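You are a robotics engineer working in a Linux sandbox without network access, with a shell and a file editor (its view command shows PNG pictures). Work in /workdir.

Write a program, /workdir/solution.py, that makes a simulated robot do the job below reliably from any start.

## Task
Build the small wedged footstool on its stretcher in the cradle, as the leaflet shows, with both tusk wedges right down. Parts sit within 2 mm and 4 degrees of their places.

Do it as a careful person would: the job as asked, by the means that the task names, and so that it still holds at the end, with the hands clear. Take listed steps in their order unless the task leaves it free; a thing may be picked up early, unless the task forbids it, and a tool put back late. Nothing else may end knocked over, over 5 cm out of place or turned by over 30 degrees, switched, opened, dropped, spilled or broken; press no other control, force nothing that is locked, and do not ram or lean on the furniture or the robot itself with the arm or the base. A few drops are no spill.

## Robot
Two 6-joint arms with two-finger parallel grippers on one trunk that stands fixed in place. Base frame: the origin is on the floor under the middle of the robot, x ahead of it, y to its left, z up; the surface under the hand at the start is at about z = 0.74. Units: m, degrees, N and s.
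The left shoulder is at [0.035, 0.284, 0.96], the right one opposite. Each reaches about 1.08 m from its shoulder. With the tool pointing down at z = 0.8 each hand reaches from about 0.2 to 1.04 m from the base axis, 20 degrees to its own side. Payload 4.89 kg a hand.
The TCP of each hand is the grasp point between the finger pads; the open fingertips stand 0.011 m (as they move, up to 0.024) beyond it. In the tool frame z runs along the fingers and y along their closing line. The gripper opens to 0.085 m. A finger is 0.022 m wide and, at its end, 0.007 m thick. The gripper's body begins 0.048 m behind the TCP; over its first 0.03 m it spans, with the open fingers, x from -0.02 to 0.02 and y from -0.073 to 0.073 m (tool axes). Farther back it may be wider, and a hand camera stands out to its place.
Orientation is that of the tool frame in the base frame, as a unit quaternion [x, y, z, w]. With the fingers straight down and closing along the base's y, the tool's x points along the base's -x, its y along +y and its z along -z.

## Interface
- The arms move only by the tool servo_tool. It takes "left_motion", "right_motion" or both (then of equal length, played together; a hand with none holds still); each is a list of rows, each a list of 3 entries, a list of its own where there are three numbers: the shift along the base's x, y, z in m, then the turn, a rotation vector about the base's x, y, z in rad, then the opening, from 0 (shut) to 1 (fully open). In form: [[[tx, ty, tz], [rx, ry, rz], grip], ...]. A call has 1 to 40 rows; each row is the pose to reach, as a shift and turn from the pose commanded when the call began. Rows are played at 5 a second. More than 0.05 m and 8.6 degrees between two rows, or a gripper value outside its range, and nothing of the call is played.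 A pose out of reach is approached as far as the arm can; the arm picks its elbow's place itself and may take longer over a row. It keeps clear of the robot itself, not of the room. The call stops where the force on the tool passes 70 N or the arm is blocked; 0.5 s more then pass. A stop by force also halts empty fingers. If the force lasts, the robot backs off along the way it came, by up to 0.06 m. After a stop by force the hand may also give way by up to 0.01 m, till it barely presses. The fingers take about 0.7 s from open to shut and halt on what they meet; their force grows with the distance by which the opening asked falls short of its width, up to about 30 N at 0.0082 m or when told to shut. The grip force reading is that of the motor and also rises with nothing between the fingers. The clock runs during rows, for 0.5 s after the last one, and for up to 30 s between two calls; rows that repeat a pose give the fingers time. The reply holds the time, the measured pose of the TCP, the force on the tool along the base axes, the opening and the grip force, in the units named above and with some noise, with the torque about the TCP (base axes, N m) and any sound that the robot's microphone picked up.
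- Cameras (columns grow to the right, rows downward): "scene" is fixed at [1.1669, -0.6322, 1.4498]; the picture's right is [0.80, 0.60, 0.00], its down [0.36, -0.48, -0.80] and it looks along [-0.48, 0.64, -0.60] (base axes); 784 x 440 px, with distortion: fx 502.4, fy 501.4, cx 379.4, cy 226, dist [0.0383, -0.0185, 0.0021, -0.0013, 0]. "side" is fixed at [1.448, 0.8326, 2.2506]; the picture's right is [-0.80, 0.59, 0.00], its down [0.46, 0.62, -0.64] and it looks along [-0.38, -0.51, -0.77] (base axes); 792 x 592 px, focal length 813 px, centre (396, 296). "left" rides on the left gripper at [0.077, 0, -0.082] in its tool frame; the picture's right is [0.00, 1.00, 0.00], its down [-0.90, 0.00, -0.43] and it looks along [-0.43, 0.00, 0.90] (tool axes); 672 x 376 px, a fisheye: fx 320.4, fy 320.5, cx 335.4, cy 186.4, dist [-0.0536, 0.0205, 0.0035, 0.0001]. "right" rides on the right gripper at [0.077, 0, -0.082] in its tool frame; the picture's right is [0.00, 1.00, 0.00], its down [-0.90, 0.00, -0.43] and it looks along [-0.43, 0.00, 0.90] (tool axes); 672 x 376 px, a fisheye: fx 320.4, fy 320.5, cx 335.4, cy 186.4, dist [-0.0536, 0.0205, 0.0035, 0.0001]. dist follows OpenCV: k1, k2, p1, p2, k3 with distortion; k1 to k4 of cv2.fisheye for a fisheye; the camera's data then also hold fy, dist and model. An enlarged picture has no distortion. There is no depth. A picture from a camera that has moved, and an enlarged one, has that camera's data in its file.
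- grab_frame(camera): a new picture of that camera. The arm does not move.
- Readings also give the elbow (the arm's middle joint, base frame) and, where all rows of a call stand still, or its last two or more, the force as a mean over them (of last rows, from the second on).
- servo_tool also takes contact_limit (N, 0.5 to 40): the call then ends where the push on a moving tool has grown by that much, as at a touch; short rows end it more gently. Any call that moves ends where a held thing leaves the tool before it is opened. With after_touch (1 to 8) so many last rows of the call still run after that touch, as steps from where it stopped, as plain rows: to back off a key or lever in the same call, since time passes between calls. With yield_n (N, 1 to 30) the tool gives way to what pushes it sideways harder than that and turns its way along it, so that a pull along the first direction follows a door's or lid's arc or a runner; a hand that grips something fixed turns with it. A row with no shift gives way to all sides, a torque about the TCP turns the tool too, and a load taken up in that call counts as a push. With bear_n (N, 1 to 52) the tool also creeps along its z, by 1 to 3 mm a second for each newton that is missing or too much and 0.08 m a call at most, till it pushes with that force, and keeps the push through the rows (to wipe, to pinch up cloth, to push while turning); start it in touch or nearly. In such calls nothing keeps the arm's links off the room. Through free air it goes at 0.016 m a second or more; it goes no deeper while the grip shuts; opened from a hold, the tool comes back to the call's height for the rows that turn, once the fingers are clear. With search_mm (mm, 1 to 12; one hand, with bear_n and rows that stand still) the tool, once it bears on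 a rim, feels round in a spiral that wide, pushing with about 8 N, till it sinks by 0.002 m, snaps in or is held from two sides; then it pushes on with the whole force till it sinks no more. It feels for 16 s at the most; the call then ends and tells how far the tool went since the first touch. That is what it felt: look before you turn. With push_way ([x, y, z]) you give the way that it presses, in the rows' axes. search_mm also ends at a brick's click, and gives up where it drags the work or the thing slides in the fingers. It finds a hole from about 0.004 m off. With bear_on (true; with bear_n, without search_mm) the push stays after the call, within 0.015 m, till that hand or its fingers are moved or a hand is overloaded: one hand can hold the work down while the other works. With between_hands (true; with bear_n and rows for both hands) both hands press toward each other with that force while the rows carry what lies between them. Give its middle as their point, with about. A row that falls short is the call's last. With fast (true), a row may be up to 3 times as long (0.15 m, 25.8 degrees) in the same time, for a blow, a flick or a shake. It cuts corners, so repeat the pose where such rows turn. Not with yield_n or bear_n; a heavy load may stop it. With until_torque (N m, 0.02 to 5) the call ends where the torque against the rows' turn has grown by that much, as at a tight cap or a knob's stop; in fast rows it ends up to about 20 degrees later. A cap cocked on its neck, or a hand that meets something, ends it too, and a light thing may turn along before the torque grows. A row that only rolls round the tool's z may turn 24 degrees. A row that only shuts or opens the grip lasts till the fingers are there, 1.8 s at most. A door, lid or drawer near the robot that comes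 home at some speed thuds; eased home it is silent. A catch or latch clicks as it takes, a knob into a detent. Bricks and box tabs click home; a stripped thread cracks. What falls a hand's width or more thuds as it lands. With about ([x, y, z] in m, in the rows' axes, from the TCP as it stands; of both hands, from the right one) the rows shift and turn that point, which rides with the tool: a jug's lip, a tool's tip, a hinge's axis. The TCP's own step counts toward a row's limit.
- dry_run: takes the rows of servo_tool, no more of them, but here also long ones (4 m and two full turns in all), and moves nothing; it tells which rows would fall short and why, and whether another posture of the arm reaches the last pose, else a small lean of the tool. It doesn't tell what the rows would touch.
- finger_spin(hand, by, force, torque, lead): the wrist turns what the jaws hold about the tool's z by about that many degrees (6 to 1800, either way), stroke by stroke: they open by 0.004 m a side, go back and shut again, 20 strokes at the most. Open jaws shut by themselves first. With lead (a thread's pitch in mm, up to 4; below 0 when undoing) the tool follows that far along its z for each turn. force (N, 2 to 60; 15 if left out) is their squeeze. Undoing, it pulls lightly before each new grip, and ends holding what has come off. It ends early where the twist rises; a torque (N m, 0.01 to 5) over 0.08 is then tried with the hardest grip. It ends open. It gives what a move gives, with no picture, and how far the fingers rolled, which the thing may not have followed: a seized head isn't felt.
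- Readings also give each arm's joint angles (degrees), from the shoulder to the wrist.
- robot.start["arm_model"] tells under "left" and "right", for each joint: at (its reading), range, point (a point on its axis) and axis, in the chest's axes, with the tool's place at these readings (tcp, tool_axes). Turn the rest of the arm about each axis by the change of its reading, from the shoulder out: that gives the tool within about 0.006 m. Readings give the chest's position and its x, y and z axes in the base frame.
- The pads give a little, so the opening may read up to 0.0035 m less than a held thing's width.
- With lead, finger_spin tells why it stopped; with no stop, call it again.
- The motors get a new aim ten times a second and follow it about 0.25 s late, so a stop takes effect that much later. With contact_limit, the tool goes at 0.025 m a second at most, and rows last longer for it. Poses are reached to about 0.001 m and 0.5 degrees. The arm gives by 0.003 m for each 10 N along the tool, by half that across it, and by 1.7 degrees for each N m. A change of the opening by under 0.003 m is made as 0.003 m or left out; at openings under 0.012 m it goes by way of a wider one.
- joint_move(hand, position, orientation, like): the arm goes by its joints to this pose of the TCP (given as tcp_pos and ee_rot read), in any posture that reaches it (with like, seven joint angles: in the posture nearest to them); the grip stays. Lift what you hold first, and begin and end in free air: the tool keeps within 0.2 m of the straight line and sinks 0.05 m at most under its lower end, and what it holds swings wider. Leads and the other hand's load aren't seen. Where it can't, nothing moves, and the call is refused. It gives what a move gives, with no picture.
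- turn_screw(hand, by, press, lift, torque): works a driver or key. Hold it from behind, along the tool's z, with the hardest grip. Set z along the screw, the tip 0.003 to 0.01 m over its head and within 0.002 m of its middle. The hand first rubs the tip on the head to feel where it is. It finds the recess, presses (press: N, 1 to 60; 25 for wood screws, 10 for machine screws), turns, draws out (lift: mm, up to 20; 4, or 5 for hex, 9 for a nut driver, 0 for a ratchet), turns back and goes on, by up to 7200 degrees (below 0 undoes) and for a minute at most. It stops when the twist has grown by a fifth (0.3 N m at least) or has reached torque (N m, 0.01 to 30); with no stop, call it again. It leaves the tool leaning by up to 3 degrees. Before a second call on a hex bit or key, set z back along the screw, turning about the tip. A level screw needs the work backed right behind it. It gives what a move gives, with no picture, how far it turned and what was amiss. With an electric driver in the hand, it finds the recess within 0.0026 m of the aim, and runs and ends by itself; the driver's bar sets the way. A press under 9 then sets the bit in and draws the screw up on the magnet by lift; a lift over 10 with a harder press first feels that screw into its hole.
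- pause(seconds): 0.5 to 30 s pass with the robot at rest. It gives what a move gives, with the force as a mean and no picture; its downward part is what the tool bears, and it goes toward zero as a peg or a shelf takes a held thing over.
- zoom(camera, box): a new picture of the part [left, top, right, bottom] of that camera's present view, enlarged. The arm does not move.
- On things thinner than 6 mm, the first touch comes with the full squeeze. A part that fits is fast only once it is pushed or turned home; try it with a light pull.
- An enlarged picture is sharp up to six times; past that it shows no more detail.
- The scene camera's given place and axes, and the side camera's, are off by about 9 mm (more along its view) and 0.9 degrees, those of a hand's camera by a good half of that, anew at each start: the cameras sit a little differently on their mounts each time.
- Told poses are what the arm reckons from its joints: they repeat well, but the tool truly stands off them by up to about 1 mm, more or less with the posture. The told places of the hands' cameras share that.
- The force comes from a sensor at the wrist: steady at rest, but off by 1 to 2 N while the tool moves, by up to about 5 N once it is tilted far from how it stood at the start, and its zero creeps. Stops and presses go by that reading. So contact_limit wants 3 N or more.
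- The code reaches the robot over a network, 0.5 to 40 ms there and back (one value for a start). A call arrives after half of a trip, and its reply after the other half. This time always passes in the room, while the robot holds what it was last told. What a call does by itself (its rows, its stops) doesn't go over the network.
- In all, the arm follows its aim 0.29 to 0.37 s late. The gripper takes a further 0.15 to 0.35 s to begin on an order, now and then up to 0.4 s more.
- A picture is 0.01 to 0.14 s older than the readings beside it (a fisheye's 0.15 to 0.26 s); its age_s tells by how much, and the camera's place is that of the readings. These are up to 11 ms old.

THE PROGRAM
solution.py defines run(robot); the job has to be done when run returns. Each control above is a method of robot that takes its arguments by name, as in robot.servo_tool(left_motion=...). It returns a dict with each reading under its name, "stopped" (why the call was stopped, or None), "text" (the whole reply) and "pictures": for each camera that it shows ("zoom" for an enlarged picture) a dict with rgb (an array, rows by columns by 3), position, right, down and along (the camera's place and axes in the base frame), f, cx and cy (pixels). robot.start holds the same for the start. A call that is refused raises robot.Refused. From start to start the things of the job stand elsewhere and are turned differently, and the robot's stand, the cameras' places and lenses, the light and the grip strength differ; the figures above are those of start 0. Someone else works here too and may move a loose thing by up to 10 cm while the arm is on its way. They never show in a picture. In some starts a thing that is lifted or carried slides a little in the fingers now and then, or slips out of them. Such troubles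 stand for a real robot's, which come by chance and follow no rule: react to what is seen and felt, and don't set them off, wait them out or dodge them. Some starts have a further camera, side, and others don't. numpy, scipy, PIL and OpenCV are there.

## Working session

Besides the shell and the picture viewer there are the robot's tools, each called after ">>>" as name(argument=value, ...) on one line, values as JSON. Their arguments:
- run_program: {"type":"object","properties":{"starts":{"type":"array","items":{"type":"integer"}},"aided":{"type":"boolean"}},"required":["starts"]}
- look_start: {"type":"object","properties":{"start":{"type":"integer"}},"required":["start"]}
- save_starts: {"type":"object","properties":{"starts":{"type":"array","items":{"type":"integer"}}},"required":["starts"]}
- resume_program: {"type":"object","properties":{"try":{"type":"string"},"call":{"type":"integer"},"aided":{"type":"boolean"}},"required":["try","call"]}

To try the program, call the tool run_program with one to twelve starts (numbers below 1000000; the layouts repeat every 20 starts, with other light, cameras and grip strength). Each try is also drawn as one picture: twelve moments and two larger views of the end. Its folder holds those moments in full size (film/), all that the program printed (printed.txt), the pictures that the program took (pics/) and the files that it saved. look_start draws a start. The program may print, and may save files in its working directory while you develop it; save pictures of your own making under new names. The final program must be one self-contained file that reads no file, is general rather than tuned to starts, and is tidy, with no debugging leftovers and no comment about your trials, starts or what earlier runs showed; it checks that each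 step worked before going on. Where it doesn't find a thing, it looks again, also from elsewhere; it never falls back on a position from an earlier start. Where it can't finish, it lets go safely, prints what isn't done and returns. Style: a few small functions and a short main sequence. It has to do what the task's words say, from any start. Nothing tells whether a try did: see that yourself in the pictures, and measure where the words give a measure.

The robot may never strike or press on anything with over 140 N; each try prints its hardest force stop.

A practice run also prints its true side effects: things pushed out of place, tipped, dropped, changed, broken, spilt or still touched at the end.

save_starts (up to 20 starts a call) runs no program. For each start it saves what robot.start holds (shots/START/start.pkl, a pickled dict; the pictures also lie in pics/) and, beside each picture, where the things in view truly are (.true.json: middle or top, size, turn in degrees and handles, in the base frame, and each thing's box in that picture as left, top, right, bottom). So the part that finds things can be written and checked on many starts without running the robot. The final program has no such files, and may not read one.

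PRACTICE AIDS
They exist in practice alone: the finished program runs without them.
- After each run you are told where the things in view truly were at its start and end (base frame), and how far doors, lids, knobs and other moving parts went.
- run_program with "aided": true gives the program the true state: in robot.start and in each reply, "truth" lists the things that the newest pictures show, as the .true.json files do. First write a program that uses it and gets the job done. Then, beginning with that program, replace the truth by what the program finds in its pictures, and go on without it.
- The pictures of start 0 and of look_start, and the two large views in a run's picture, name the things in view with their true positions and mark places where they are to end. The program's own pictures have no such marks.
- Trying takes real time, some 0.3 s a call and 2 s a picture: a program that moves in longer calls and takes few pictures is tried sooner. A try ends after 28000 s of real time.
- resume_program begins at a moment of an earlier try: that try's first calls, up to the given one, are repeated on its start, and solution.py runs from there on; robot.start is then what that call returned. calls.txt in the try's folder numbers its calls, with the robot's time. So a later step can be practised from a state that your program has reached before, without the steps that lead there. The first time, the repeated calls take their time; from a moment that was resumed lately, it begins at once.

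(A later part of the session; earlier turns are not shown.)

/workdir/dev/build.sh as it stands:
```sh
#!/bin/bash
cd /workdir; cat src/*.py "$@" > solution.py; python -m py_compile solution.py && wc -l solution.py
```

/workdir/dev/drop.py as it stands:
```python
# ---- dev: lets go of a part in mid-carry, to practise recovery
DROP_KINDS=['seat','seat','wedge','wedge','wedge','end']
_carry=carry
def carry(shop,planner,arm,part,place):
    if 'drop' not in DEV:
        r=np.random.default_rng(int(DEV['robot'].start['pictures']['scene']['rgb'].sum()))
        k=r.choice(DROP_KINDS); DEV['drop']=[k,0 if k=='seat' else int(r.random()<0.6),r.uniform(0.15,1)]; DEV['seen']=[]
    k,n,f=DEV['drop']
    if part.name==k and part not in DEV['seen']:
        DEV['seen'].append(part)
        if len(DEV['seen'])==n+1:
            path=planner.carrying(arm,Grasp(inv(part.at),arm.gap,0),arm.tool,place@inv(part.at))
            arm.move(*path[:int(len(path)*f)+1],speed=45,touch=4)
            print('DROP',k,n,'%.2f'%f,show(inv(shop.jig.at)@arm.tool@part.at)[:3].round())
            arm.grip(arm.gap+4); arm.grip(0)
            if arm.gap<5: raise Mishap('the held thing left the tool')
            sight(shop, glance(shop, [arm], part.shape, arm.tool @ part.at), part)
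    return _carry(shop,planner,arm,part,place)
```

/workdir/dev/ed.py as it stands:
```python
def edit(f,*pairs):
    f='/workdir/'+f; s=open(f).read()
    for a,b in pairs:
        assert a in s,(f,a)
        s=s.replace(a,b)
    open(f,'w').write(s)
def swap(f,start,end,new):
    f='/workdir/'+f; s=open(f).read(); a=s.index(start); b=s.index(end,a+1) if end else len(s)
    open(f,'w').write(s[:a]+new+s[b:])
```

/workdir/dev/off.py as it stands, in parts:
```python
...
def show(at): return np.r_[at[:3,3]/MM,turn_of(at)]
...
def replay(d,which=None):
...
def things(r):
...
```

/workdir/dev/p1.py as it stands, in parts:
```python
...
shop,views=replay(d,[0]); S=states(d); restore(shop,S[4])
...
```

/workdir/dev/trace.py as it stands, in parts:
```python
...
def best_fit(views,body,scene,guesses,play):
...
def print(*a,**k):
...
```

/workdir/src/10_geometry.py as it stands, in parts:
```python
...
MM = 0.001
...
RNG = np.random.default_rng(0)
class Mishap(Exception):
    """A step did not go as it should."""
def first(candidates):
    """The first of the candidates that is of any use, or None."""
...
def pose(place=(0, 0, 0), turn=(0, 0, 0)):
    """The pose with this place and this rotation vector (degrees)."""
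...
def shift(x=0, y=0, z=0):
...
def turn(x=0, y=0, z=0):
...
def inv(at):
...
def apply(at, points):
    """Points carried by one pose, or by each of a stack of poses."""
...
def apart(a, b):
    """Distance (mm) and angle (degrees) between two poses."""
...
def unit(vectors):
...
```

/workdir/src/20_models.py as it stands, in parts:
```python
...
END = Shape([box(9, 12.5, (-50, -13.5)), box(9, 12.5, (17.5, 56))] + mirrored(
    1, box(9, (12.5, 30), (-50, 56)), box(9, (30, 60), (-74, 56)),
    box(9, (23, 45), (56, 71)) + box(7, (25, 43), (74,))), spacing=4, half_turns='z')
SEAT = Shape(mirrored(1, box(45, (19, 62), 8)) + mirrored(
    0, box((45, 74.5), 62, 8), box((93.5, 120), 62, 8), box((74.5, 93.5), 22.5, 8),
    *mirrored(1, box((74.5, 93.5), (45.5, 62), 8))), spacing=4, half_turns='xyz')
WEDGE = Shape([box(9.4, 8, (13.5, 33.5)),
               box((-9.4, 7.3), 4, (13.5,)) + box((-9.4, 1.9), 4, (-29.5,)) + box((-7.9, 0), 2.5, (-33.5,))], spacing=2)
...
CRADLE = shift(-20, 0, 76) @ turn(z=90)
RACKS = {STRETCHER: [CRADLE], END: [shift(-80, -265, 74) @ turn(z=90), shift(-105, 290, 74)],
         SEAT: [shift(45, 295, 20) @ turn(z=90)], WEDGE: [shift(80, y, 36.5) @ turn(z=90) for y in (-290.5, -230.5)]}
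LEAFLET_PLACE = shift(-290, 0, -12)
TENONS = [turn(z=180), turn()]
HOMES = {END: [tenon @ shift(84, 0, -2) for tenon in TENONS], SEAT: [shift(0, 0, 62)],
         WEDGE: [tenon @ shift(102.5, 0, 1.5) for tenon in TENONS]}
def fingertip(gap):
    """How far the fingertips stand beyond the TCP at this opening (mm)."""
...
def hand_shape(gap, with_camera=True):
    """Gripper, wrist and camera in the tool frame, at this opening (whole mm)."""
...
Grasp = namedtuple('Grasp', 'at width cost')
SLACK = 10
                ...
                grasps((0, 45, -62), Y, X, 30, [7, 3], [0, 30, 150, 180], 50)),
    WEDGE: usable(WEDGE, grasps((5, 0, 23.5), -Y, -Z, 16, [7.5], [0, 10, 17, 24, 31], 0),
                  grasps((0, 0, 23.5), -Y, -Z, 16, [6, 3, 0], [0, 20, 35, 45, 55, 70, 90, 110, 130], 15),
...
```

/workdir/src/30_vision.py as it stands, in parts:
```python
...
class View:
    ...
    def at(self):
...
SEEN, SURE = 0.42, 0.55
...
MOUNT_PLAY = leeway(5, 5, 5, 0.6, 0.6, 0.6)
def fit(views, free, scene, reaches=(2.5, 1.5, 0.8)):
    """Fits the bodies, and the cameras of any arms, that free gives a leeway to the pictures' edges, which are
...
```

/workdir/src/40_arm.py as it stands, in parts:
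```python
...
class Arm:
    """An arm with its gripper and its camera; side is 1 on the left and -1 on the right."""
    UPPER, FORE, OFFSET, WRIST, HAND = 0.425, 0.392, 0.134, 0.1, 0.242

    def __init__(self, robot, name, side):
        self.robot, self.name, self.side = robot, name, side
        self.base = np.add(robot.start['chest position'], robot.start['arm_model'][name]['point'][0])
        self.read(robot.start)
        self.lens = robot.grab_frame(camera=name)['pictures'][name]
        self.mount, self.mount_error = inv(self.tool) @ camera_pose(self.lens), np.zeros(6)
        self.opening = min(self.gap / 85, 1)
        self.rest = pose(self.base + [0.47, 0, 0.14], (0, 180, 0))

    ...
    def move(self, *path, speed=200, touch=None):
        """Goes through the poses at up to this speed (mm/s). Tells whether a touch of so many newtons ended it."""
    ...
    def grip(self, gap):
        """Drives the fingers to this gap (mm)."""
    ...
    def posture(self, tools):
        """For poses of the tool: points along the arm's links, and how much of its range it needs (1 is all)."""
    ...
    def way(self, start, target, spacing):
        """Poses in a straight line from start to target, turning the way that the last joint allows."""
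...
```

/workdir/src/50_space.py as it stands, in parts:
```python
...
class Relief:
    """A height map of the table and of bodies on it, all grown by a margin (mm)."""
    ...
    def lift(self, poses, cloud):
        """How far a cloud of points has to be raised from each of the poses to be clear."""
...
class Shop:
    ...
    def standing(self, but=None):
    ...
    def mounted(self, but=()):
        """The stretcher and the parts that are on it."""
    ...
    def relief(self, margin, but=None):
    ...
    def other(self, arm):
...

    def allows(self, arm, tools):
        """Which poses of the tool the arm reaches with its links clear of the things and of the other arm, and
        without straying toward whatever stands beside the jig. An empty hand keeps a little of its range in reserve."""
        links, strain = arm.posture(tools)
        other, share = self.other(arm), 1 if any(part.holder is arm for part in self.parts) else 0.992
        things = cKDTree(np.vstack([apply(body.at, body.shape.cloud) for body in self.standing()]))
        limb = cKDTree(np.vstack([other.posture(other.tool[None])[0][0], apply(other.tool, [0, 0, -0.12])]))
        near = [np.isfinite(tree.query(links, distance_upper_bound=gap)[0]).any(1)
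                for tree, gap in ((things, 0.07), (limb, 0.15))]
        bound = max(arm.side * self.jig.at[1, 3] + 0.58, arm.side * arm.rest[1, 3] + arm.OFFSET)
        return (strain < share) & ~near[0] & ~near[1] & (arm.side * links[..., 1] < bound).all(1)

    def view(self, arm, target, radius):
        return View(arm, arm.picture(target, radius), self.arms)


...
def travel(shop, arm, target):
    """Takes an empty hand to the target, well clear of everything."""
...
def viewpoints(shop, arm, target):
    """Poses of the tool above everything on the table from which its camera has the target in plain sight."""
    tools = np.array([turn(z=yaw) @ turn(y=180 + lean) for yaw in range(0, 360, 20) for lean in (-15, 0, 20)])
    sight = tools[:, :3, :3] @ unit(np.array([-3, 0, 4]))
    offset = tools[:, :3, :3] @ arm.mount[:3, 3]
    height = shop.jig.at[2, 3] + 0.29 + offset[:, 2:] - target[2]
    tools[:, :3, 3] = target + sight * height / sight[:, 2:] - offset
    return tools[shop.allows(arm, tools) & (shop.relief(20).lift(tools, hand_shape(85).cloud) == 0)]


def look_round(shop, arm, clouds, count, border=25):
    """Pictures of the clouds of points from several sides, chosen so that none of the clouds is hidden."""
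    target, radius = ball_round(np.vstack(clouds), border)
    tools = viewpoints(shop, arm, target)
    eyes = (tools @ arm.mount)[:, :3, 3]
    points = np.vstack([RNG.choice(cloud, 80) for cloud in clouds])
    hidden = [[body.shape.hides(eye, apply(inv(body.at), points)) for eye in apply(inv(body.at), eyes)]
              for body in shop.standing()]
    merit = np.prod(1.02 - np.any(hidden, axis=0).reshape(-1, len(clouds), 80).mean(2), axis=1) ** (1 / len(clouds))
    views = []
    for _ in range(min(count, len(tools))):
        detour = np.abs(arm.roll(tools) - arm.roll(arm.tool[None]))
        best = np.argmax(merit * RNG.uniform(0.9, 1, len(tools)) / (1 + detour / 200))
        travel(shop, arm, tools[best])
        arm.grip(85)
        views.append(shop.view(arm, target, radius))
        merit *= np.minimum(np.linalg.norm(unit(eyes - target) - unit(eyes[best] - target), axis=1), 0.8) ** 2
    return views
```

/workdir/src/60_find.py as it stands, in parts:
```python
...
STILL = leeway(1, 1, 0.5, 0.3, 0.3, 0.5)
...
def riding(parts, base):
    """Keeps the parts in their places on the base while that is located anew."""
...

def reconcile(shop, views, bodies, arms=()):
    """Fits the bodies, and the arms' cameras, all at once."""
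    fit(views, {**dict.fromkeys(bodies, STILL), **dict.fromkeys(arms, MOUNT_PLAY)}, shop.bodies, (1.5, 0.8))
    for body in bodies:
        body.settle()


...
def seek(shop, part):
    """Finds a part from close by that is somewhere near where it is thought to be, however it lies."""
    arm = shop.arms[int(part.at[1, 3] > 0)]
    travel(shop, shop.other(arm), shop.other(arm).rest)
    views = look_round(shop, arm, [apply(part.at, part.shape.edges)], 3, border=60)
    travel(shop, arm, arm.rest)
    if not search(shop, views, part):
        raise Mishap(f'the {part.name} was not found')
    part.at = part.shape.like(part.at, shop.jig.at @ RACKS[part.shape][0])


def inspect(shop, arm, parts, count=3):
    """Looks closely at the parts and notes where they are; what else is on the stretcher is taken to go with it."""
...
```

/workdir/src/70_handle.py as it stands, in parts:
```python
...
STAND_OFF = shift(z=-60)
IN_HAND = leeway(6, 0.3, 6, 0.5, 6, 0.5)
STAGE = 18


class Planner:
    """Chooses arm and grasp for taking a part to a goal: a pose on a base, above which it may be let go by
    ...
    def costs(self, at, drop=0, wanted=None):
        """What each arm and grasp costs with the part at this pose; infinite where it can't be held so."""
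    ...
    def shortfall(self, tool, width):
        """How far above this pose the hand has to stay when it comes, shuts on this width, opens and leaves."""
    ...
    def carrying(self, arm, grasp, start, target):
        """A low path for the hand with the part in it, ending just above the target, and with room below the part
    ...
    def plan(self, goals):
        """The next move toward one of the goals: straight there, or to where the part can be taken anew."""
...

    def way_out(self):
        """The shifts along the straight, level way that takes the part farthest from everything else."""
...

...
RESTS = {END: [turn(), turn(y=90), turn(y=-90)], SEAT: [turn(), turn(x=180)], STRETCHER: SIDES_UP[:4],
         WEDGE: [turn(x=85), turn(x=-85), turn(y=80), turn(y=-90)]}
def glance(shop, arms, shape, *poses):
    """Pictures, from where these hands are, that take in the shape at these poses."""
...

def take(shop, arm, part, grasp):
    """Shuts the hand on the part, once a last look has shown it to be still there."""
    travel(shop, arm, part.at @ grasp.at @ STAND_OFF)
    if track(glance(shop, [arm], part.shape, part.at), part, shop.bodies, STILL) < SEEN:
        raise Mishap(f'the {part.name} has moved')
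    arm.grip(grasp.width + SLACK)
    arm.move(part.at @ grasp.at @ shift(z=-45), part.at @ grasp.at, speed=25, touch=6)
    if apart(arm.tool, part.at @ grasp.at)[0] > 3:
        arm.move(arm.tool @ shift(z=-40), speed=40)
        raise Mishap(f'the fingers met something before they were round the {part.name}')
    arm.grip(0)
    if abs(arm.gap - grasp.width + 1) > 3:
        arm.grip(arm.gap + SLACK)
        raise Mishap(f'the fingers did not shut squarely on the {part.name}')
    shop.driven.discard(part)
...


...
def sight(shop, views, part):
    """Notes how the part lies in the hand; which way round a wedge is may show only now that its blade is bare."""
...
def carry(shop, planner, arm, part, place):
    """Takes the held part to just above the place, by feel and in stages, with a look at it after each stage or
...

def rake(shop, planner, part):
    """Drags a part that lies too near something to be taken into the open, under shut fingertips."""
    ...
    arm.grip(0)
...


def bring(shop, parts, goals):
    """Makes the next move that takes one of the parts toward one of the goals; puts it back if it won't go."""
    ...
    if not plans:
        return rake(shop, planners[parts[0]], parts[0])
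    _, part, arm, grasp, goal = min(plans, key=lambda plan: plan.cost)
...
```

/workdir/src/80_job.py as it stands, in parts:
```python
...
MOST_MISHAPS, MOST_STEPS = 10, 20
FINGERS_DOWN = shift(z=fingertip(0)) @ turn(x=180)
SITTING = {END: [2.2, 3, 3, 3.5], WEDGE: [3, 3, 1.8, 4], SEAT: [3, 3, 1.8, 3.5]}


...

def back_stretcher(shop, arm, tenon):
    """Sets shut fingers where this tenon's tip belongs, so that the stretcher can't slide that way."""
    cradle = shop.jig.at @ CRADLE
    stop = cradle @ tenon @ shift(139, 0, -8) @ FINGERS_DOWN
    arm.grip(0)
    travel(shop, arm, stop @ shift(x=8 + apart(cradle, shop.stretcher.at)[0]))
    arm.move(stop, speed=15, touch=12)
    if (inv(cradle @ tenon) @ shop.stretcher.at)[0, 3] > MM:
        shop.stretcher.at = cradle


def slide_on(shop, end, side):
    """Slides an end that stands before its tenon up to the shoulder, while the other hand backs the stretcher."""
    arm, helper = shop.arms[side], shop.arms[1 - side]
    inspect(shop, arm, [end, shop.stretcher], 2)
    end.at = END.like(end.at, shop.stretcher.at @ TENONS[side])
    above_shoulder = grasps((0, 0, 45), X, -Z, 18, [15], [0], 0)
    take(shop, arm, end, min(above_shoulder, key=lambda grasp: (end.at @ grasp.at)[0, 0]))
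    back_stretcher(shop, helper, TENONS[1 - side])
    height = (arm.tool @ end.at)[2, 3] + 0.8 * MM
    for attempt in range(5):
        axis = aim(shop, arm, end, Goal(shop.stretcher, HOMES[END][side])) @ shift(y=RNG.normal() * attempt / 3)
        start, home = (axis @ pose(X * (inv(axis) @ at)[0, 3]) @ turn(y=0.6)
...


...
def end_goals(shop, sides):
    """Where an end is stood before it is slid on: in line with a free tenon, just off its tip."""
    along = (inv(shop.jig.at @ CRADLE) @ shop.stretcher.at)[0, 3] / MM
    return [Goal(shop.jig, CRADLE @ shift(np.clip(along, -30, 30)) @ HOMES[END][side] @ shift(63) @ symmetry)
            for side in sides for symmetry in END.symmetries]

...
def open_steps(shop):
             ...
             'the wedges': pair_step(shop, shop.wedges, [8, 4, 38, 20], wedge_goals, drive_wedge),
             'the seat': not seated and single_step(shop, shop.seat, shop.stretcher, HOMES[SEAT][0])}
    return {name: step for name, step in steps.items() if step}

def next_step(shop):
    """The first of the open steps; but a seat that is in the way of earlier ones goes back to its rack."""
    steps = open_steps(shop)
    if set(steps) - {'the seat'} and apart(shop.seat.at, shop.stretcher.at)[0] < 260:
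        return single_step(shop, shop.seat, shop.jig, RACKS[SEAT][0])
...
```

```bash
cd /workdir/dev && cat > /tmp/e.py <<'EOF'
from ed import *
edit('src/40_arm.py',('''0.425, 0.392, 0.134, 0.1, 0.242
''','''0.425, 0.392, 0.134, 0.1, 0.242
    BERTHS = np.repeat([0.105, 0.095, 0.075, 0.08, 0.08], 8)
'''))
swap('src/50_space.py','        near = [np.isfinite','    def view','''        clear = things.query(links, distance_upper_bound=arm.BERTHS.max())[0] >= arm.BERTHS
        clear &= np.isinf(limb.query(links, distance_upper_bound=0.15)[0])
        bound = max(arm.side * self.jig.at[1, 3] + 0.58, arm.side * arm.rest[1, 3] + arm.OFFSET)
        return (strain < share) & (clear & (arm.side * links[..., 1] < bound)).all(1)

''')
edit('src/50_space.py',('''    tools = np.array([turn(z=yaw) @ turn(y=180 + lean) for yaw in range(0, 360, 20) for lean in (-15, 0, 20)])
''','''    leans = [turn(y=-15), turn(), turn(y=22), turn(x=22), turn(x=-22)]
    tools = np.array([turn(z=yaw) @ turn(y=180) @ lean for yaw in range(0, 360, 20) for lean in leans])
'''),('''    """Pictures of the clouds of points from several sides, chosen so that none of the clouds is hidden."""
''','''    """Pictures of the clouds of points from several sides, chosen so that none of the clouds is hidden, and with
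    the hand leaning in different ways."""
'''),('''axis=1), 0.8) ** 2
''','''axis=1), 0.8) ** 2
        merit *= np.linalg.norm(tools[:, 2, :3] - tools[best, 2, :3], axis=1) + 0.1
'''))
edit('src/60_find.py',('''def reconcile(shop, views, bodies, arms=()):
    """Fits the bodies, and the arms' cameras, all at once."""
    fit(views, {**dict.fromkeys(bodies, STILL), **dict.fromkeys(arms, MOUNT_PLAY)}, shop.bodies, (1.5, 0.8))
''','''def reconcile(shop, views, bodies, arms=()):
    """Fits the bodies all at once; with the arms' cameras among them, they may all have to shift together."""
    play, reaches = (STILL * [10, 10, 20, 1, 1, 1], (3, 2, 1.5, 1, 0.8)) if arms else (STILL, (1.5, 0.8))
    fit(views, {**dict.fromkeys(bodies, play), **dict.fromkeys(arms, MOUNT_PLAY)}, shop.bodies, reaches)
'''))
edit('src/20_models.py',('16, [7.5], [0, 10, 17','16, [6.5], [0, 10, 17'))
swap('src/70_handle.py','    def way_out','RESTS = ','''    def ways_out(self):
        """The level shifts for which the part has room, those that take it farthest from everything else first."""
        shifts = np.array([turn(z=yaw)[:3, 0] * length * MM for yaw in range(0, 360, 15) for length in (25, 50, 80)])
        poses = np.array([pose(way * share) @ self.part.at for way in shifts for share in np.linspace(0.2, 1, 5)])
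        edges = self.part.shape.edges
        roomy = (self.tight.lift(poses, edges) < 4 * MM).reshape(-1, 5)[:, 1:].all(1)
        ends = poses[4::5]
        hindrance = sum(self.shop.relief(margin, but=self.part).lift(ends, edges) for margin in (15, 30, 45, 60))
        hindrance += 10 * np.maximum(np.abs((inv(self.shop.jig.at) @ ends)[:, :2, 3]) - [0.125, 0.38], 0).sum(1)
        hindrance += RNG.uniform(0, 0.05, len(ends)) + ends[:, 0, 3] / 2
        return shifts[roomy][np.argsort(hindrance[roomy])]

    def stroke(self, way):
        """An arm, and poses as upright as may be, in which shut fingertips shove the part by this shift."""
        points, hand = apply(self.part.at, self.part.shape.cloud), hand_shape(0).cloud
        own = Relief(self.shop.jig, [self.part], 2)
        backs = np.array([pose(-unit(way) * back * MM) for back in range(0, 150, 3)])
        for share in np.linspace(0, 1, 300):
            tool = turn(*RNG.uniform(-40, 40, 2) * share) @ turn(z=RNG.uniform(0, 360)) @ FINGERS_DOWN
            aim_at = points.mean(0) + (RNG.choice(points) - points.mean(0)) * share * 0.8
            tool = pose([*aim_at[:2], points[:, 2].min() + 3 * MM - apply(tool, hand)[:, 2].min()]) @ tool
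            start = backs[np.argmin(own.lift(backs @ tool, hand[hand[:, 2] > -0.02]) > 0)] @ tool
            tools = np.array([pose(step) for step in np.linspace(0, way + unit(way) * 4 * MM, 6)]) @ start
            if not any(self.shortfall(at, 0) for at in tools):
                for arm in self.shop.arms:
                    if self.shop.allows(arm, np.vstack([tools, shift(z=40) @ tools])).all():
                        return arm, tools
        return None


''')
edit('src/70_handle.py',('STAGE = 18\n','FINGERS_DOWN = shift(z=fingertip(0)) @ turn(x=180)\nSTAGE = 18\n'))
edit('src/80_job.py',('FINGERS_DOWN = shift(z=fingertip(0)) @ turn(x=180)\n',''))
swap('src/70_handle.py','def take','    arm.grip(0)\n    if abs','''def take(shop, arm, part, grasp):
    """Shuts the hand on the part, once a last look has shown it to be still there. The fingers first feel a little
    deeper, so that they don't scrape on what is under it."""
    travel(shop, arm, part.at @ grasp.at @ STAND_OFF)
    if best_fit(glance(shop, [arm], part.shape, part.at), part, shop.bodies, [part.at], STILL / 3) < SEEN:
        raise Mishap(f'the {part.name} has moved')
    tool = part.at @ grasp.at
    arm.grip(grasp.width + SLACK)
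    arm.move(tool @ shift(z=-45), tool @ shift(z=1.5), speed=25, touch=5)
    if apart(arm.tool, tool)[0] > 3:
        arm.move(arm.tool @ shift(z=-40), speed=40)
        raise Mishap(f'the fingers met something before they were round the {part.name}')
    arm.move(arm.tool @ shift(z=-1.5))
''')
swap('src/70_handle.py','def rake','def bring','''def shove(shop, planner, part):
    """Pushes a part that lies too near something to be taken toward the open, with shut fingertips."""
    stroke = first(planner.stroke(way) for way in planner.ways_out())
    if not stroke:
        raise Mishap(f'the {part.name} cannot be reached where it lies')
    arm, tools = stroke
    arm.grip(0)
    travel(shop, arm, shift(z=30) @ tools[0])
    if arm.move(tools[0], speed=15, touch=4):
        arm.move(shift(z=2) @ arm.tool)
    start = arm.tool
    arm.move(tools[-1] @ inv(tools[0]) @ start, speed=15, touch=6)
    part.at = arm.tool @ inv(start) @ part.at
    arm.move(shift(z=30) @ arm.tool, speed=40)
    seek(shop, part)


def detour(shop, part, place):
    """The corners by which a part that has to get past the stool goes round its near side, and not over it."""
    sides = (inv(shop.jig.at) @ np.array([part.at, place]))[:, 1, 3] / MM
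    if sides.min() > -80 or sides.max() < 80:
        return []
    foot = np.r_[part.at[:2, 3], apply(part.at, part.shape.corners)[:, 2].min()]
    return [pose((shop.jig.at @ shift(-125, 165 * side))[:3, 3] - foot) @ part.at for side in np.sign(sides)]


''')
edit('src/70_handle.py',('return rake(','return shove('),('''    take(shop, arm, part, grasp)
    if not set_down''','''    corners = detour(shop, part, goal.base.at @ goal.offset)
    take(shop, arm, part, grasp)
    for corner in corners:
        carry(shop, planner, arm, part, corner)
    if not set_down'''))
swap('src/80_job.py','def back_stretcher','def slide_on','''def back_stretcher(shop, arm, tenon):
    """Sets shut fingertips where this tenon's tip belongs, so that the stretcher can't slide that way."""
    cradle = shop.jig.at @ CRADLE
    tip, fingers = cradle @ tenon @ shift(128, 0, -5), turn(y=12) @ shift(11, 0, -3) @ FINGERS_DOWN
    arm.grip(0)
    travel(shop, arm, tip @ shift(8 + apart(cradle, shop.stretcher.at)[0]) @ fingers)
    arm.move(tip @ fingers, speed=15, touch=12)
    if (inv(cradle @ tenon) @ shop.stretcher.at)[0, 3] > MM:
        with riding(shop.mounted(but=[shop.stretcher]), shop.stretcher):
            shop.stretcher.at = cradle


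def centre(shop, side):
    """Pushes a stool that has slid to this side back to the middle of the cradle."""
    arm = shop.arms[side]
    travel(shop, shop.other(arm), shop.other(arm).rest)
    back_stretcher(shop, arm, TENONS[side])
    arm.move(arm.tool @ shift(x=12), speed=25)
    inspect(shop, arm, shop.mounted(but=shop.wedges))


''')
edit('src/80_job.py',('''HOMES[SEAT][0])}
''','''HOMES[SEAT][0]),
             'the centring': abs(drift(shop)) > 1.5 and partial(centre, shop, int(drift(shop) > 0))}
'''),("set(steps) - {'the seat'}","set(steps) - {'the seat', 'the centring'}"),('''    along = (inv(shop.jig.at @ CRADLE) @ shop.stretcher.at)[0, 3] / MM
''',''),('np.clip(along, -30','np.clip(drift(shop), -30'),('def back_stretcher','''def drift(shop):
    """How far (mm) the stretcher has slid to the left in its cradle."""
    return (inv(shop.jig.at @ CRADLE) @ shop.stretcher.at)[0, 3] / MM


def back_stretcher'''))
edit('dev/trace.py',(' rake ',' shove centre '))
edit('dev/br.sh',('rake','shove\\|^> centre'))
EOF
PYTHONPATH=. python /tmp/e.py; cat p1.py p4.py
```

```text
from ov import *
d='../runs/012_start4'
shop,views=replay(d,[0]); S=states(d); restore(shop,S[4])
for a in shop.arms: a.tool=a.rest
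for w in shop.wedges:
  for sides in ({0},{1}):
    t=time.time(); p=Planner(shop,w).plan(wedge_goals(shop,sides))
    print(show(w.at),sides,p and (round(p.cost),p.arm.name,show(p.grasp.at),p.grasp.width,p.goal.base.name,show(p.goal.offset)),round(time.time()-t,1))
    if p:
        T=p.goal.base.at@p.goal.offset@p.grasp.at
        print('   tool',show(T),T[:3,2],'short',Planner(shop,w).shortfall(T,p.grasp.width),p.arm.posture(T[None])[1])
from ov import *
d='../runs/014_start10'
shop,views=replay(d,[0]); S=states(d); restore(shop,S[-1])
for a in shop.arms: a.tool=a.rest
w=min(shop.wedges,key=lambda w:w.at[2,3]); P=Planner(shop,w)
im=np.zeros((900,500,3),'u1')
def px(p): q=apply(inv(shop.jig.at),p)/MM; return np.int32(np.c_[q[:,0]+250,450-q[:,1]])
for b in shop.standing(w):
    for c in b.shape.solids: cv2.polylines(im,[cv2.convexHull(px(apply(b.at,c)))],True,(120,120,120))
t=time.time(); L=[]
for at in pickle.load(open('/tmp/bad.pkl','rb'))[:60]:
    w.at=at; s=P.way_out()
    try:
        arm,tool=P.stroke(s); ok=True; c=apply(tool,hand_shape(0).cloud); L.append((round(np.degrees(np.arccos(-tool[2,2]))),round(Relief(shop.jig,[w],0).lift(tool[None],hand_shape(0).cloud)[0]/MM)))
    except Mishap: ok=False
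    for c in WEDGE.solids: cv2.polylines(im,[cv2.convexHull(px(apply(at,c)))],True,(0,120,0) if ok else (0,0,255))
    cv2.arrowedLine(im,tuple(px(at[:3,3])[0]),tuple(px((s[-1]@at)[:3,3])[0]),(255,200,0) if ok else (255,0,255))
print(len(L),L,time.time()-t); cv2.imwrite('/tmp/s.png',cv2.resize(cv2.rotate(im,cv2.ROTATE_90_COUNTERCLOCKWISE)[50:430,200:],None,fx=1.5,fy=1.5))
```

```bash
cd /workdir/dev && cat > lay.py <<'EOF'
from ov import *
LAY={0:(0.74,-0.03),1:(0.79,0.07),3:(0.79,-0.03),4:(0.84,0.02),5:(0.79,-0.08)}
shop,_=replay('../runs/017_start35',[0])
def lay(k,dy=0,stage=0):
    shop.jig.at=pose([LAY[k][0]+0.02,LAY[k][1],0.752]); J=shop.jig.at
    shop.leaflet.at=J@LEAFLET_PLACE@shift(y=dy); shop.stretcher.at=J@CRADLE; shop.seat.at=J@RACKS[SEAT][0]
    for i in (0,1):
        shop.ends[i].at=J@(RACKS[END][i] if stage<1 else CRADLE@HOMES[END][i]); shop.wedges[i].at=J@(RACKS[WEDGE][i] if stage<2 else CRADLE@HOMES[WEDGE][i])
    for a in shop.arms: a.tool=a.rest
    shop.driven=set()
EOF
cat > p6.py <<'EOF'
from lay import *
for k,dy in [(k,dy) for k in LAY for dy in (-25,25)][int(sys.argv[1])::2]:
    lay(k,dy); print('layout',k,dy)
    for n in range(14):
        s=next_step(shop)
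        if not s: break
        if s.func is bring:
            _,parts,goals=s.args
            plans=[p for p in (Planner(shop,q).plan(goals) for q in parts) if p]
            if not plans: print('  NO PLAN',parts[0].name); break
            p=min(plans,key=lambda p:p.cost); at=p.goal.base.at@p.goal.offset; P=Planner(shop,p.part)
            W=[p.part.at]+detour(shop,p.part,at)+[at]
            legs=[P.carrying(p.arm,p.grasp,a@p.grasp.at,b@p.grasp.at) for a,b in zip(W,W[1:])]
            print('  ',p.part.name,p.arm.name,round(p.cost),'gc',p.grasp.cost,p.goal.base.name,show(p.goal.offset)[:3].round(),'short %.0f'%(P.shortfall(at@p.grasp.at,p.grasp.width)/MM),[l and (round(max(t[2,3] for t in l)*1000),round(float(p.arm.posture(np.array(l))[1].max()),2)) for l in legs],flush=True)
            p.part.at=at
        elif s.func is slide_on:
            _,e,side=s.args; e.at=shop.stretcher.at@HOMES[END][side]
            T=shop.stretcher.at@TENONS[1-side]@shift(128,0,-5)@turn(y=12)@shift(11,0,-3)@FINGERS_DOWN
            print('   back',shop.allows(shop.arms[1-side],T[None]),shop.arms[1-side].posture(T[None])[1],shop.relief(0).lift(T[None]@shift(1),hand_shape(0).cloud))
        elif s.func is drive_wedge:
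            _,w,side=s.args; w.at=shop.stretcher.at@HOMES[WEDGE][side]; shop.driven.add(w)
    print('   centre',shop.relief(0).lift(T[None]@shift(1),hand_shape(0).cloud),[len(viewpoints(shop,a,apply(shop.jig.at,[0,0.2*a.side,0.04])[0])) for a in shop.arms])
EOF
export OMP_NUM_THREADS=1; python p6.py 0 > /tmp/a0 2>&1 & python p6.py 1 > /tmp/a1 2>&1; wait; cat /tmp/a0; diff /tmp/a0 /tmp/a1 | grep "^>"
```

```text
layout 0 -25
   end right 50 gc 0.0 jig [ -20. -147.   74.] short 0 [(901, 0.78)]
   back [ True] [0.77] [0.]
   end left 61 gc 0.0 jig [-20. 147.  74.] short 0 [(915, 0.81)]
   back [ True] [0.75] [0.]
   wedge right 77 gc 2.5 stretcher [104.   0.   2.] short 0 [(892, 0.88), (875, 0.91), (972, 0.99)]
   wedge right 82 gc 2.5 stretcher [-104.    0.    2.] short 0 [(972, 0.87)]
   seat left 64 gc 0.0 stretcher [ 0.  0. 62.] short 0 [(931, 0.87)]
   centre [0.] [57, 54]
layout 1 -25
   end right 56 gc 0.0 jig [ -20. -147.   74.] short 0 [(901, 0.88)]
   back [ True] [0.79] [0.]
   end left 62 gc 0.0 jig [-20. 147.  74.] short 0 [(915, 0.82)]
   back [ True] [0.84] [0.]
   wedge right 86 gc 2.5 stretcher [-104.    0.    2.] short 0 [(972, 0.98)]
   wedge right 176 gc 26.0 stretcher [104.   0.   2.] short 35 [(955, 0.85), (845, 0.92), (975, 0.98)]
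   seat left 65 gc 0.0 stretcher [ 0.  0. 62.] short 0 [(931, 0.86)]
   centre [0.] [48, 54]
layout 3 -25
   end right 53 gc 0.0 jig [ -20. -147.   74.] short 0 [(901, 0.84)]
   back [ True] [0.83] [0.]
   end left 64 gc 0.0 jig [-20. 147.  74.] short 0 [(915, 0.86)]
   back [ True] [0.81] [0.]
   wedge right 83 gc 2.5 stretcher [-104.    0.    2.] short 0 [(972, 0.94)]
   wedge right 122 gc 2.5 stretcher [104.   0.   2.] short 21 [(892, 0.91), (874, 0.87), (972, 0.97)]
   seat left 68 gc 0.0 stretcher [ 0.  0. 62.] short 0 [(931, 0.92)]
   centre [0.] [53, 52]
layout 4 -25
   end right 58 gc 0.0 jig [ -20. -147.   74.] short 0 [(901, 0.91)]
   back [ True] [0.87] [0.]
   end left 67 gc 0.0 jig [-20. 147.  74.] short 0 [(915, 0.9)]
   back [ True] [0.88] [0.]
   wedge right 121 gc 0.0 stretcher [-104.    0.    2.] short 18 [(972, 0.99)]
   wedge right 175 gc 26.0 stretcher [104.   0.   2.] short 35 [(955, 0.91), (845, 0.91), (975, 0.99)]
   seat left 70 gc 0.0 stretcher [ 0.  0. 62.] short 0 [(931, 0.94)]
   centre [0.] [40, 43]
layout 5 -25
   end right 52 gc 0.0 jig [ -20. -147.   74.] short 0 [(901, 0.82)]
   back [ True] [0.85] [0.]
   end left 65 gc 0.0 jig [-20. 147.  74.] short 0 [(915, 0.89)]
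   back [ True] [0.79] [0.]
   wedge right 82 gc 2.5 stretcher [-104.    0.    2.] short 0 [(972, 0.93)]
   wedge right 111 gc 0.0 stretcher [104.   0.   2.] short 18 [(892, 0.91), (871, 0.87), (972, 0.97)]
   seat left 69 gc 0.0 stretcher [ 0.  0. 62.] short 0 [(931, 0.95)]
   centre [0.] [56, 45]
> layout 0 25
> layout 1 25
> layout 3 25
> layout 4 25
> layout 5 25
```

```bash
cd /workdir/dev && cat > p7.py <<'EOF'
from lay import *
k=int(sys.argv[1]); R=np.random.default_rng(k); lay(k,0,1); w=shop.wedges[1]; J=shop.jig.at
im=np.zeros((900,500,3),'u1')
def px(p): q=apply(inv(J),p)/MM; return np.int32(np.c_[q[:,0]+250,450-q[:,1]])
for b in shop.standing(w):
    for c in b.shape.solids: cv2.polylines(im,[cv2.convexHull(px(apply(b.at,c)))],True,(120,120,120))
K=np.array([[80,-230],[-125,-165],[-125,165],[-20,102],[80,-260],[-20,-102]])
n=0; T0=time.time(); tally={}
while time.time()-T0<240:
    i=R.choice([0,0,1,2,4,4]); p=K[i]+R.random()*(K[i+1]-K[i])+R.normal(size=2)*25
    L=turn(z=R.uniform(0,360))@RESTS[WEDGE][R.integers(4)]; L=shift(*p)@pose(-Z*apply(L,WEDGE.corners)[:,2].min())@L
    if shop.relief(0,w).lift((J@shift(z=0.5)@L)[None],WEDGE.cloud)[0]>0 or p[0]<-165: continue
    w.at=J@L; A=[w.at]; res='loop'
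    for j in range(4):
        P=Planner(shop,w)
        if np.isfinite(P.costs(w.at)).any(): res='ok%d'%j; break
        t=time.time(); s=first((lambda st:st and (way,st))(P.stroke(way)) for way in P.ways_out())
        if not s: res='stuck'; print('stuck',p.round(),round(time.time()-t)); break
        print(p.round(),(s[0]/MM).round()[:2],'lean',round(np.degrees(np.arccos(-s[1][1][0][2,2]))),round(time.time()-t),'s')
        w.at=pose(s[0])@w.at; A.append(w.at)
    tally[res]=tally.get(res,0)+1
    for c in WEDGE.solids: cv2.polylines(im,[cv2.convexHull(px(apply(A[0],c)))],True,(0,70,0) if res=='ok0' else (0,255,255) if res[:2]=='ok' else (0,0,255))
    for a,b in zip(A,A[1:]): cv2.arrowedLine(im,tuple(px(a[:3,3])[0]),tuple(px(b[:3,3])[0]),(255,200,0))
print(tally); cv2.imwrite('/tmp/m%d.png'%k,cv2.rotate(im,cv2.ROTATE_90_COUNTERCLOCKWISE)[50:470,150:])
EOF
export OMP_NUM_THREADS=1; python p7.py 0 > /tmp/a0 2>&1 & python p7.py 4 > /tmp/a1 2>&1; wait; cat /tmp/a0 /tmp/a1; python -c "
import cv2,numpy as np; cv2.imwrite('/tmp/s.png',np.vstack([cv2.imread('/tmp/m0.png'),cv2.imread('/tmp/m4.png')]))"
```

```text
[  37. -185.] [-69. -40.] lean 0 0 s
[-61. 140.] [18. 18.] lean 17 6 s
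[-61. 140.] [-77.  21.] lean 17 1 s
[-129. -134.] [ 21. -77.] lean 4 0 s
[-60. 159.] [-57.  57.] lean 23 1 s
[ -48. -148.] [ -0. -50.] lean 29 2 s
[  23. -157.] [-69. -40.] lean 15 0 s
[  20. -185.] [-43. -25.] lean 0 0 s
[-141.   81.] [21. 77.] lean 8 0 s
[-86. 156.] [-35.  35.] lean 14 0 s
[ -22. -152.] [-77. -21.] lean 24 3 s
[  42. -222.] [-6. 24.] lean 11 3 s
[  42. -222.] [-48. -13.] lean 16 0 s
[ -25. -154.] [-35. -35.] lean 25 2 s
[   0. -145.] [-69. -40.] lean 24 1 s
[  46. -163.] [-69. -40.] lean 4 0 s
[-89. -52.] [ -6. -24.] lean 17 10 s
[-101.  -22.] [-22.  12.] lean 17 1 s
[-110.   40.] [-13. -48.] lean 17 1 s
[-100.  -53.] [ -6. -24.] lean 10 9 s
[-100.  -53.] [ 0. 25.] lean 19 10 s
[-100.  -53.] [ -6. -24.] lean 7 10 s
[  51. -242.] [-13. -48.] lean 16 6 s
[-82. 115.] [-25.   0.] lean 29 7 s
[  15. -250.] [-35.  35.] lean 14 1 s
[-117.   37.] [-13. -48.] lean 25 1 s
[  41. -236.] [-40. -69.] lean 22 1 s
[-90. 114.] [40. 69.] lean 24 3 s
[-90.  38.] [ -0. -25.] lean 24 4 s
[-86. 125.] [-24.  -6.] lean 32 8 s
[-86. 125.] [ 0. 50.] lean 35 2 s
stuck [-59. 123.] 8
[-111.  105.] [ 0. 80.] lean 16 1 s
[-91. -29.] [ -6. -24.] lean 4 5 s
[-91. -29.] [ -0. -25.] lean 18 10 s
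[-91. -29.] [-6. 24.] lean 15 4 s
[-125.  142.] [13. 48.] lean 2 0 s
[  36. -131.] [80.  0.] lean 38 1 s
[-110.  -30.] [-12.  22.] lean 12 0 s
[  41. -170.] [-69. -40.] lean 1 0 s
[   9. -157.] [-40. -69.] lean 25 1 s
[  46. -133.] [-13. -48.] lean 18 3 s
[-104.  109.] [13. 22.] lean 20 6 s
[-104.  109.] [ 0. 50.] lean 26 2 s
[  48. -182.] [-35. -35.] lean 2 0 s
[-92.  27.] [ -6. -24.] lean 15 3 s
[-105.  -31.] [13. 22.] lean 12 3 s
[-105.  -31.] [-25.   0.] lean 12 1 s
[-62. 151.] [-69.  40.] lean 17 1 s
[-111.  -93.] [-25.  43.] lean 28 2 s
[ -29. -154.] [-69. -40.] lean 23 1 s
[  52. -179.] [-77. -21.] lean 1 0 s
[  15. -258.] [-40. -69.] lean 1 0 s
[-78. 136.] [-40.  69.] lean 35 0 s
[  34. -180.] [-40. -69.] lean 0 0 s
[  80. -163.] [-69. -40.] lean 1 0 s
stuck [-89. -42.] 11
[-102.  111.] [-22. -13.] lean 23 5 s
[-47. 155.] [-77.  21.] lean 16 1 s
[  17. -146.] [-57. -57.] lean 24 0 s
[ -5. 162.] [80.  0.] lean 2 1 s
[-89.   7.] [ -0. -25.] lean 23 4 s
[-89.   7.] [13. 22.] lean 21 8 s
stuck [-89.   7.] 9
[-89. 131.] [40. 69.] lean 38 2 s
[-89. 131.] [-18.  18.] lean 17 1 s
[-104.  132.] [-25.  43.] lean 31 1 s
{'ok0': 316, 'ok1': 44, 'ok2': 6, 'ok3': 2, 'stuck': 3}
[  70. -163.] [48. 13.] lean 9 1 s
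[  70. -163.] [ 0. 50.] lean 25 4 s
[  70. -163.] [18. 18.] lean 23 7 s
stuck [  70. -163.] 162
[   5. -236.] [-77.  21.] lean 24 0 s
[  29. -121.] [18. 18.] lean 23 9 s
stuck [  29. -121.] 10
[-128.   49.] [ 13. -22.] lean 0 1 s
[-128.   49.] [-13. -22.] lean 10 1 s
stuck [ 34. 116.] 5
stuck [  55. -104.] 12
[-135.   85.] [ 0. 80.] lean 10 0 s
[  52. -116.] [22. 12.] lean 26 13 s
stuck [  52. -116.] 20
{'stuck': 5, 'ok0': 43, 'ok1': 2, 'ok2': 1}
```

View /tmp/s.png

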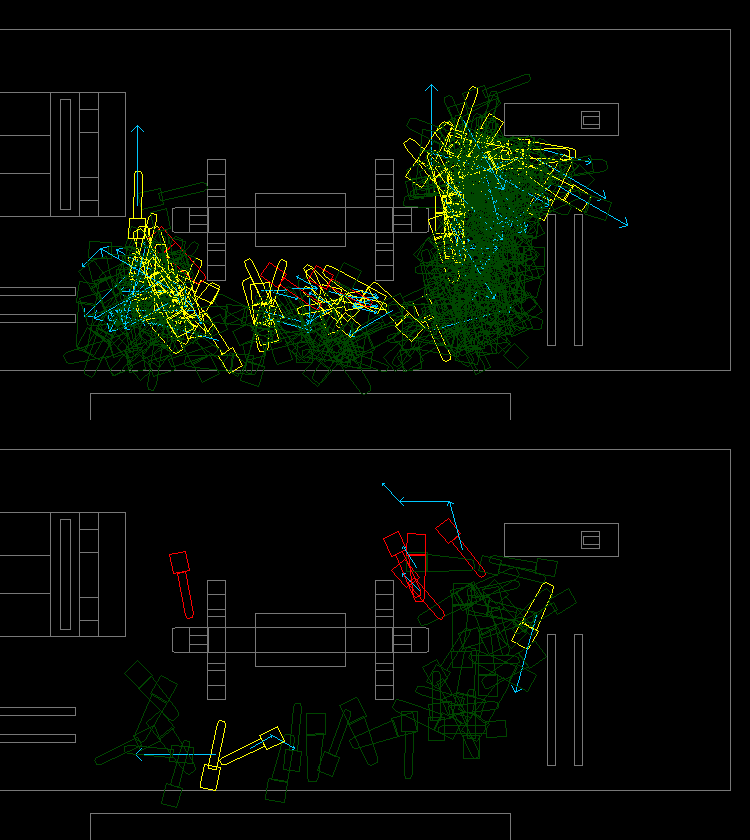

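```bash
cd /workdir/dev && cat > /tmp/e.py <<'EOF'
from ed import *
swap('src/70_handle.py','    def ways_out','RESTS = ','''    def ways_out(self):
        """The level shifts for which the part has room; first those to where it can be taken and lies most open."""
        ways = np.array([turn(z=yaw)[:3, 0] * length * MM for yaw in range(0, 360, 15) for length in (25, 50, 80)])
        poses = np.array([[pose(way * share) @ self.part.at for way in ways] for share in (0.4, 0.6, 0.8, 1)])
        edges = self.part.shape.edges
        free = np.all([self.tight.lift(stage, edges) < 4 * MM for stage in poses], axis=0)
        ends = poses[-1, free]
        hindrance = sum(self.shop.relief(margin, but=self.part).lift(ends, edges) for margin in (15, 30, 45, 60))
        hindrance += 10 * np.maximum(np.abs((inv(self.shop.jig.at) @ ends)[:, :2, 3]) - [0.125, 0.38], 0).sum(1)
        hindrance += [at[0, 3] * (5 if np.isinf(self.costs(at)).all() else 0.5) + RNG.uniform(0, 0.05) for at in ends]
        return ways[free][np.argsort(hindrance)]

    def stroke(self, arm, way):
        """The arm with poses, as upright as may be, in which its shut fingertips shove the part by this shift."""
        points, hand = apply(self.part.at, self.part.shape.cloud), hand_shape(0).cloud
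        shares = np.linspace(0, 1, 400)[:, None]
        tools = np.array([turn(*lean) @ turn(z=RNG.uniform(0, 360)) @ FINGERS_DOWN
                          for lean in RNG.uniform(-50, 50, (400, 2)) * shares])
        tools[:, :2, 3] += (points.mean(0) + (RNG.choice(points, 400) - points.mean(0)) * shares * 0.8)[:, :2]
        tools[:, 2, 3] += points[:, 2].min() + 3 * MM - apply(tools, hand)[..., 2].min(1)
        own = Relief(self.shop.jig, [self.part], 2)
        backward = np.array([pose(-unit(way) * back * MM) for back in range(0, 150, 3)])
        forward = np.array([pose(step) for step in np.linspace(0, way + unit(way) * 4 * MM, 6)])
        for tool in tools[self.shop.allows(arm, shift(z=30) @ tools)]:
            path = forward @ backward[np.argmin(own.lift(backward @ tool, hand[hand[:, 2] > -0.02]) > 0)] @ tool
            if not any(self.shortfall(at, 0) for at in path):
                if self.shop.allows(arm, np.vstack([path, shift(z=30) @ path])).all():
                    return arm, path
        return None


''')
edit('src/70_handle.py',('planner.stroke(way) for way in planner.ways_out())','planner.stroke(arm, way) for way in planner.ways_out() for arm in shop.nearest_arms(part))'))
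edit('src/60_find.py',('shop.arms[int(part.at[1, 3] > 0)]','shop.nearest_arms(part)[0]'))
edit('src/50_space.py',('    def allows','''    def nearest_arms(self, part):
        return sorted(self.arms, key=lambda arm: -arm.side * part.at[1, 3])

    def allows'''))
swap('src/70_handle.py','def detour','def bring','''def detour(shop, part, place):
    """Poses by which a wedge goes low and over open ground to a tenon, round the stool's near side if need be."""
    if part.shape is not WEDGE or apart(place, shop.stretcher.at)[0] > 125 or apart(place, part.at)[0] < 80:
        return []
    here, there = np.sign((inv(shop.jig.at) @ np.array([part.at, place]))[:, 1, 3])
    corners = [(-125, 165 * here), (-125, 165 * there)] * int(here != there) + [(-40, 180 * there)]
    foot = np.r_[part.at[:2, 3], apply(part.at, WEDGE.corners)[:, 2].min()]
    return [pose((shop.jig.at @ shift(*corner))[:3, 3] - foot) @ part.at for corner in corners]


''')
edit('dev/p7.py',('(P.stroke(way)) for way in P.ways_out())','(P.stroke(a,way)) for way in P.ways_out() for a in shop.nearest_arms(w))'),('[80,-260],[-20,-102]])','[80,-260],[-40,-180],[-20,-102]])'),('[0,0,1,2,4,4]','[0,0,1,2,4,4,5]'),
("        print(p.round(),(s[0]","        if time.time()-t>12: print(p.round(),(s[0]"))
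EOF
PYTHONPATH=. python /tmp/e.py
export OMP_NUM_THREADS=1; python p6.py 0 > /tmp/a0 2>&1 & python p7.py 4 > /tmp/a1 2>&1; wait; grep "wedge\|lay\|rror" /tmp/a0; cat /tmp/a1
```

```text
layout 0 -25
   wedge right 77 gc 2.5 stretcher [104.   0.   2.] short 0 [(892, 0.88), (875, 0.91), (842, 0.99), (1032, 1.02)]
   wedge right 82 gc 2.5 stretcher [-104.    0.    2.] short 0 [(892, 0.87), (972, 0.81)]
layout 1 -25
   wedge right 86 gc 2.5 stretcher [-104.    0.    2.] short 0 [(892, 0.98), (972, 0.9)]
   wedge right 176 gc 26.0 stretcher [104.   0.   2.] short 35 [(955, 0.85), (845, 0.92), None, (1035, 1.01)]
layout 3 -25
   wedge right 83 gc 2.5 stretcher [-104.    0.    2.] short 0 [(892, 0.94), (972, 0.86)]
   wedge right 122 gc 2.5 stretcher [104.   0.   2.] short 21 [(892, 0.91), (874, 0.87), (842, 0.97), (972, 0.97)]
layout 4 -25
   wedge right 121 gc 0.0 stretcher [-104.    0.    2.] short 18 [(892, 0.99), (972, 0.96)]
   wedge right 175 gc 26.0 stretcher [104.   0.   2.] short 35 [(955, 0.91), (845, 0.91), None, (1035, 1.01)]
layout 5 -25
   wedge right 82 gc 2.5 stretcher [-104.    0.    2.] short 0 [(892, 0.93), (972, 0.85)]
   wedge right 111 gc 0.0 stretcher [104.   0.   2.] short 18 [(892, 0.91), (871, 0.87), (842, 0.96), (972, 0.97)]
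stuck [ 34. 116.] 6
stuck [  49. -101.] 9
[-84. 111.] [-24.  -6.] lean 35 12 s
[-106. -101.] [-12.  22.] lean 15 12 s
[-79. 113.] [-18. -18.] lean 36 19 s
[-79. 113.] [-22. -13.] lean 30 16 s
[ -70. -126.] [-77.  21.] lean 46 14 s
[-112.  110.] [-35. -35.] lean 42 17 s
{'ok0': 190, 'ok1': 20, 'stuck': 2, 'ok2': 3, 'ok3': 1}
```

```bash
cd /workdir/dev && cat > /tmp/e.py <<'EOF'
from ed import *
edit('src/70_handle.py',("[(-125, 165 * here), (-125, 165 * there)] * int(here != there) + [(-40, 180 * there)]","[(-40, 180 * there)] if here == there else [(-125, 165 * here), (-125, 165 * there)]"))
open('/workdir/dev/drop.py','w').write('''# ---- dev: lets go of a part in mid-carry, to practise recovery
DROP_KINDS=['seat','seat','wedge','wedge','wedge','wedge','end']
_carry=carry
def carry(shop,planner,arm,part,place):
    if 'drop' not in DEV:
        r=np.random.default_rng(int(DEV['robot'].start['pictures']['scene']['rgb'].sum()))
        k=r.choice(DROP_KINDS); DEV['drop']=[k,r.integers({'seat':1,'end':2,'wedge':5}[k]),r.uniform(0.3,0.95)]; DEV['seen']=0
    k,n,f=DEV['drop']
    if part.name==k and apart(arm.tool@part.at,place)[0]>75:
        DEV['seen']+=1
        if DEV['seen']==n+1:
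            path=planner.carrying(arm,Grasp(inv(part.at),arm.gap,0),arm.tool,place@inv(part.at))
            arm.move(*path[:int(len(path)*f)+1],speed=45,touch=7)
            print('DROP',k,n,'%.2f'%f,show(inv(shop.jig.at)@arm.tool@part.at)[:3].round())
            arm.grip(arm.gap+8); arm.grip(0)
            if arm.gap<5: raise Mishap('the held thing left the tool')
            sight(shop, glance(shop, [arm], part.shape, arm.tool @ part.at), part)
    return _carry(shop,planner,arm,part,place)
''')
EOF
PYTHONPATH=. python /tmp/e.py; ./build.sh dev/rec.py dev/trace.py dev/drop.py
```

```text
1408 solution.py
```

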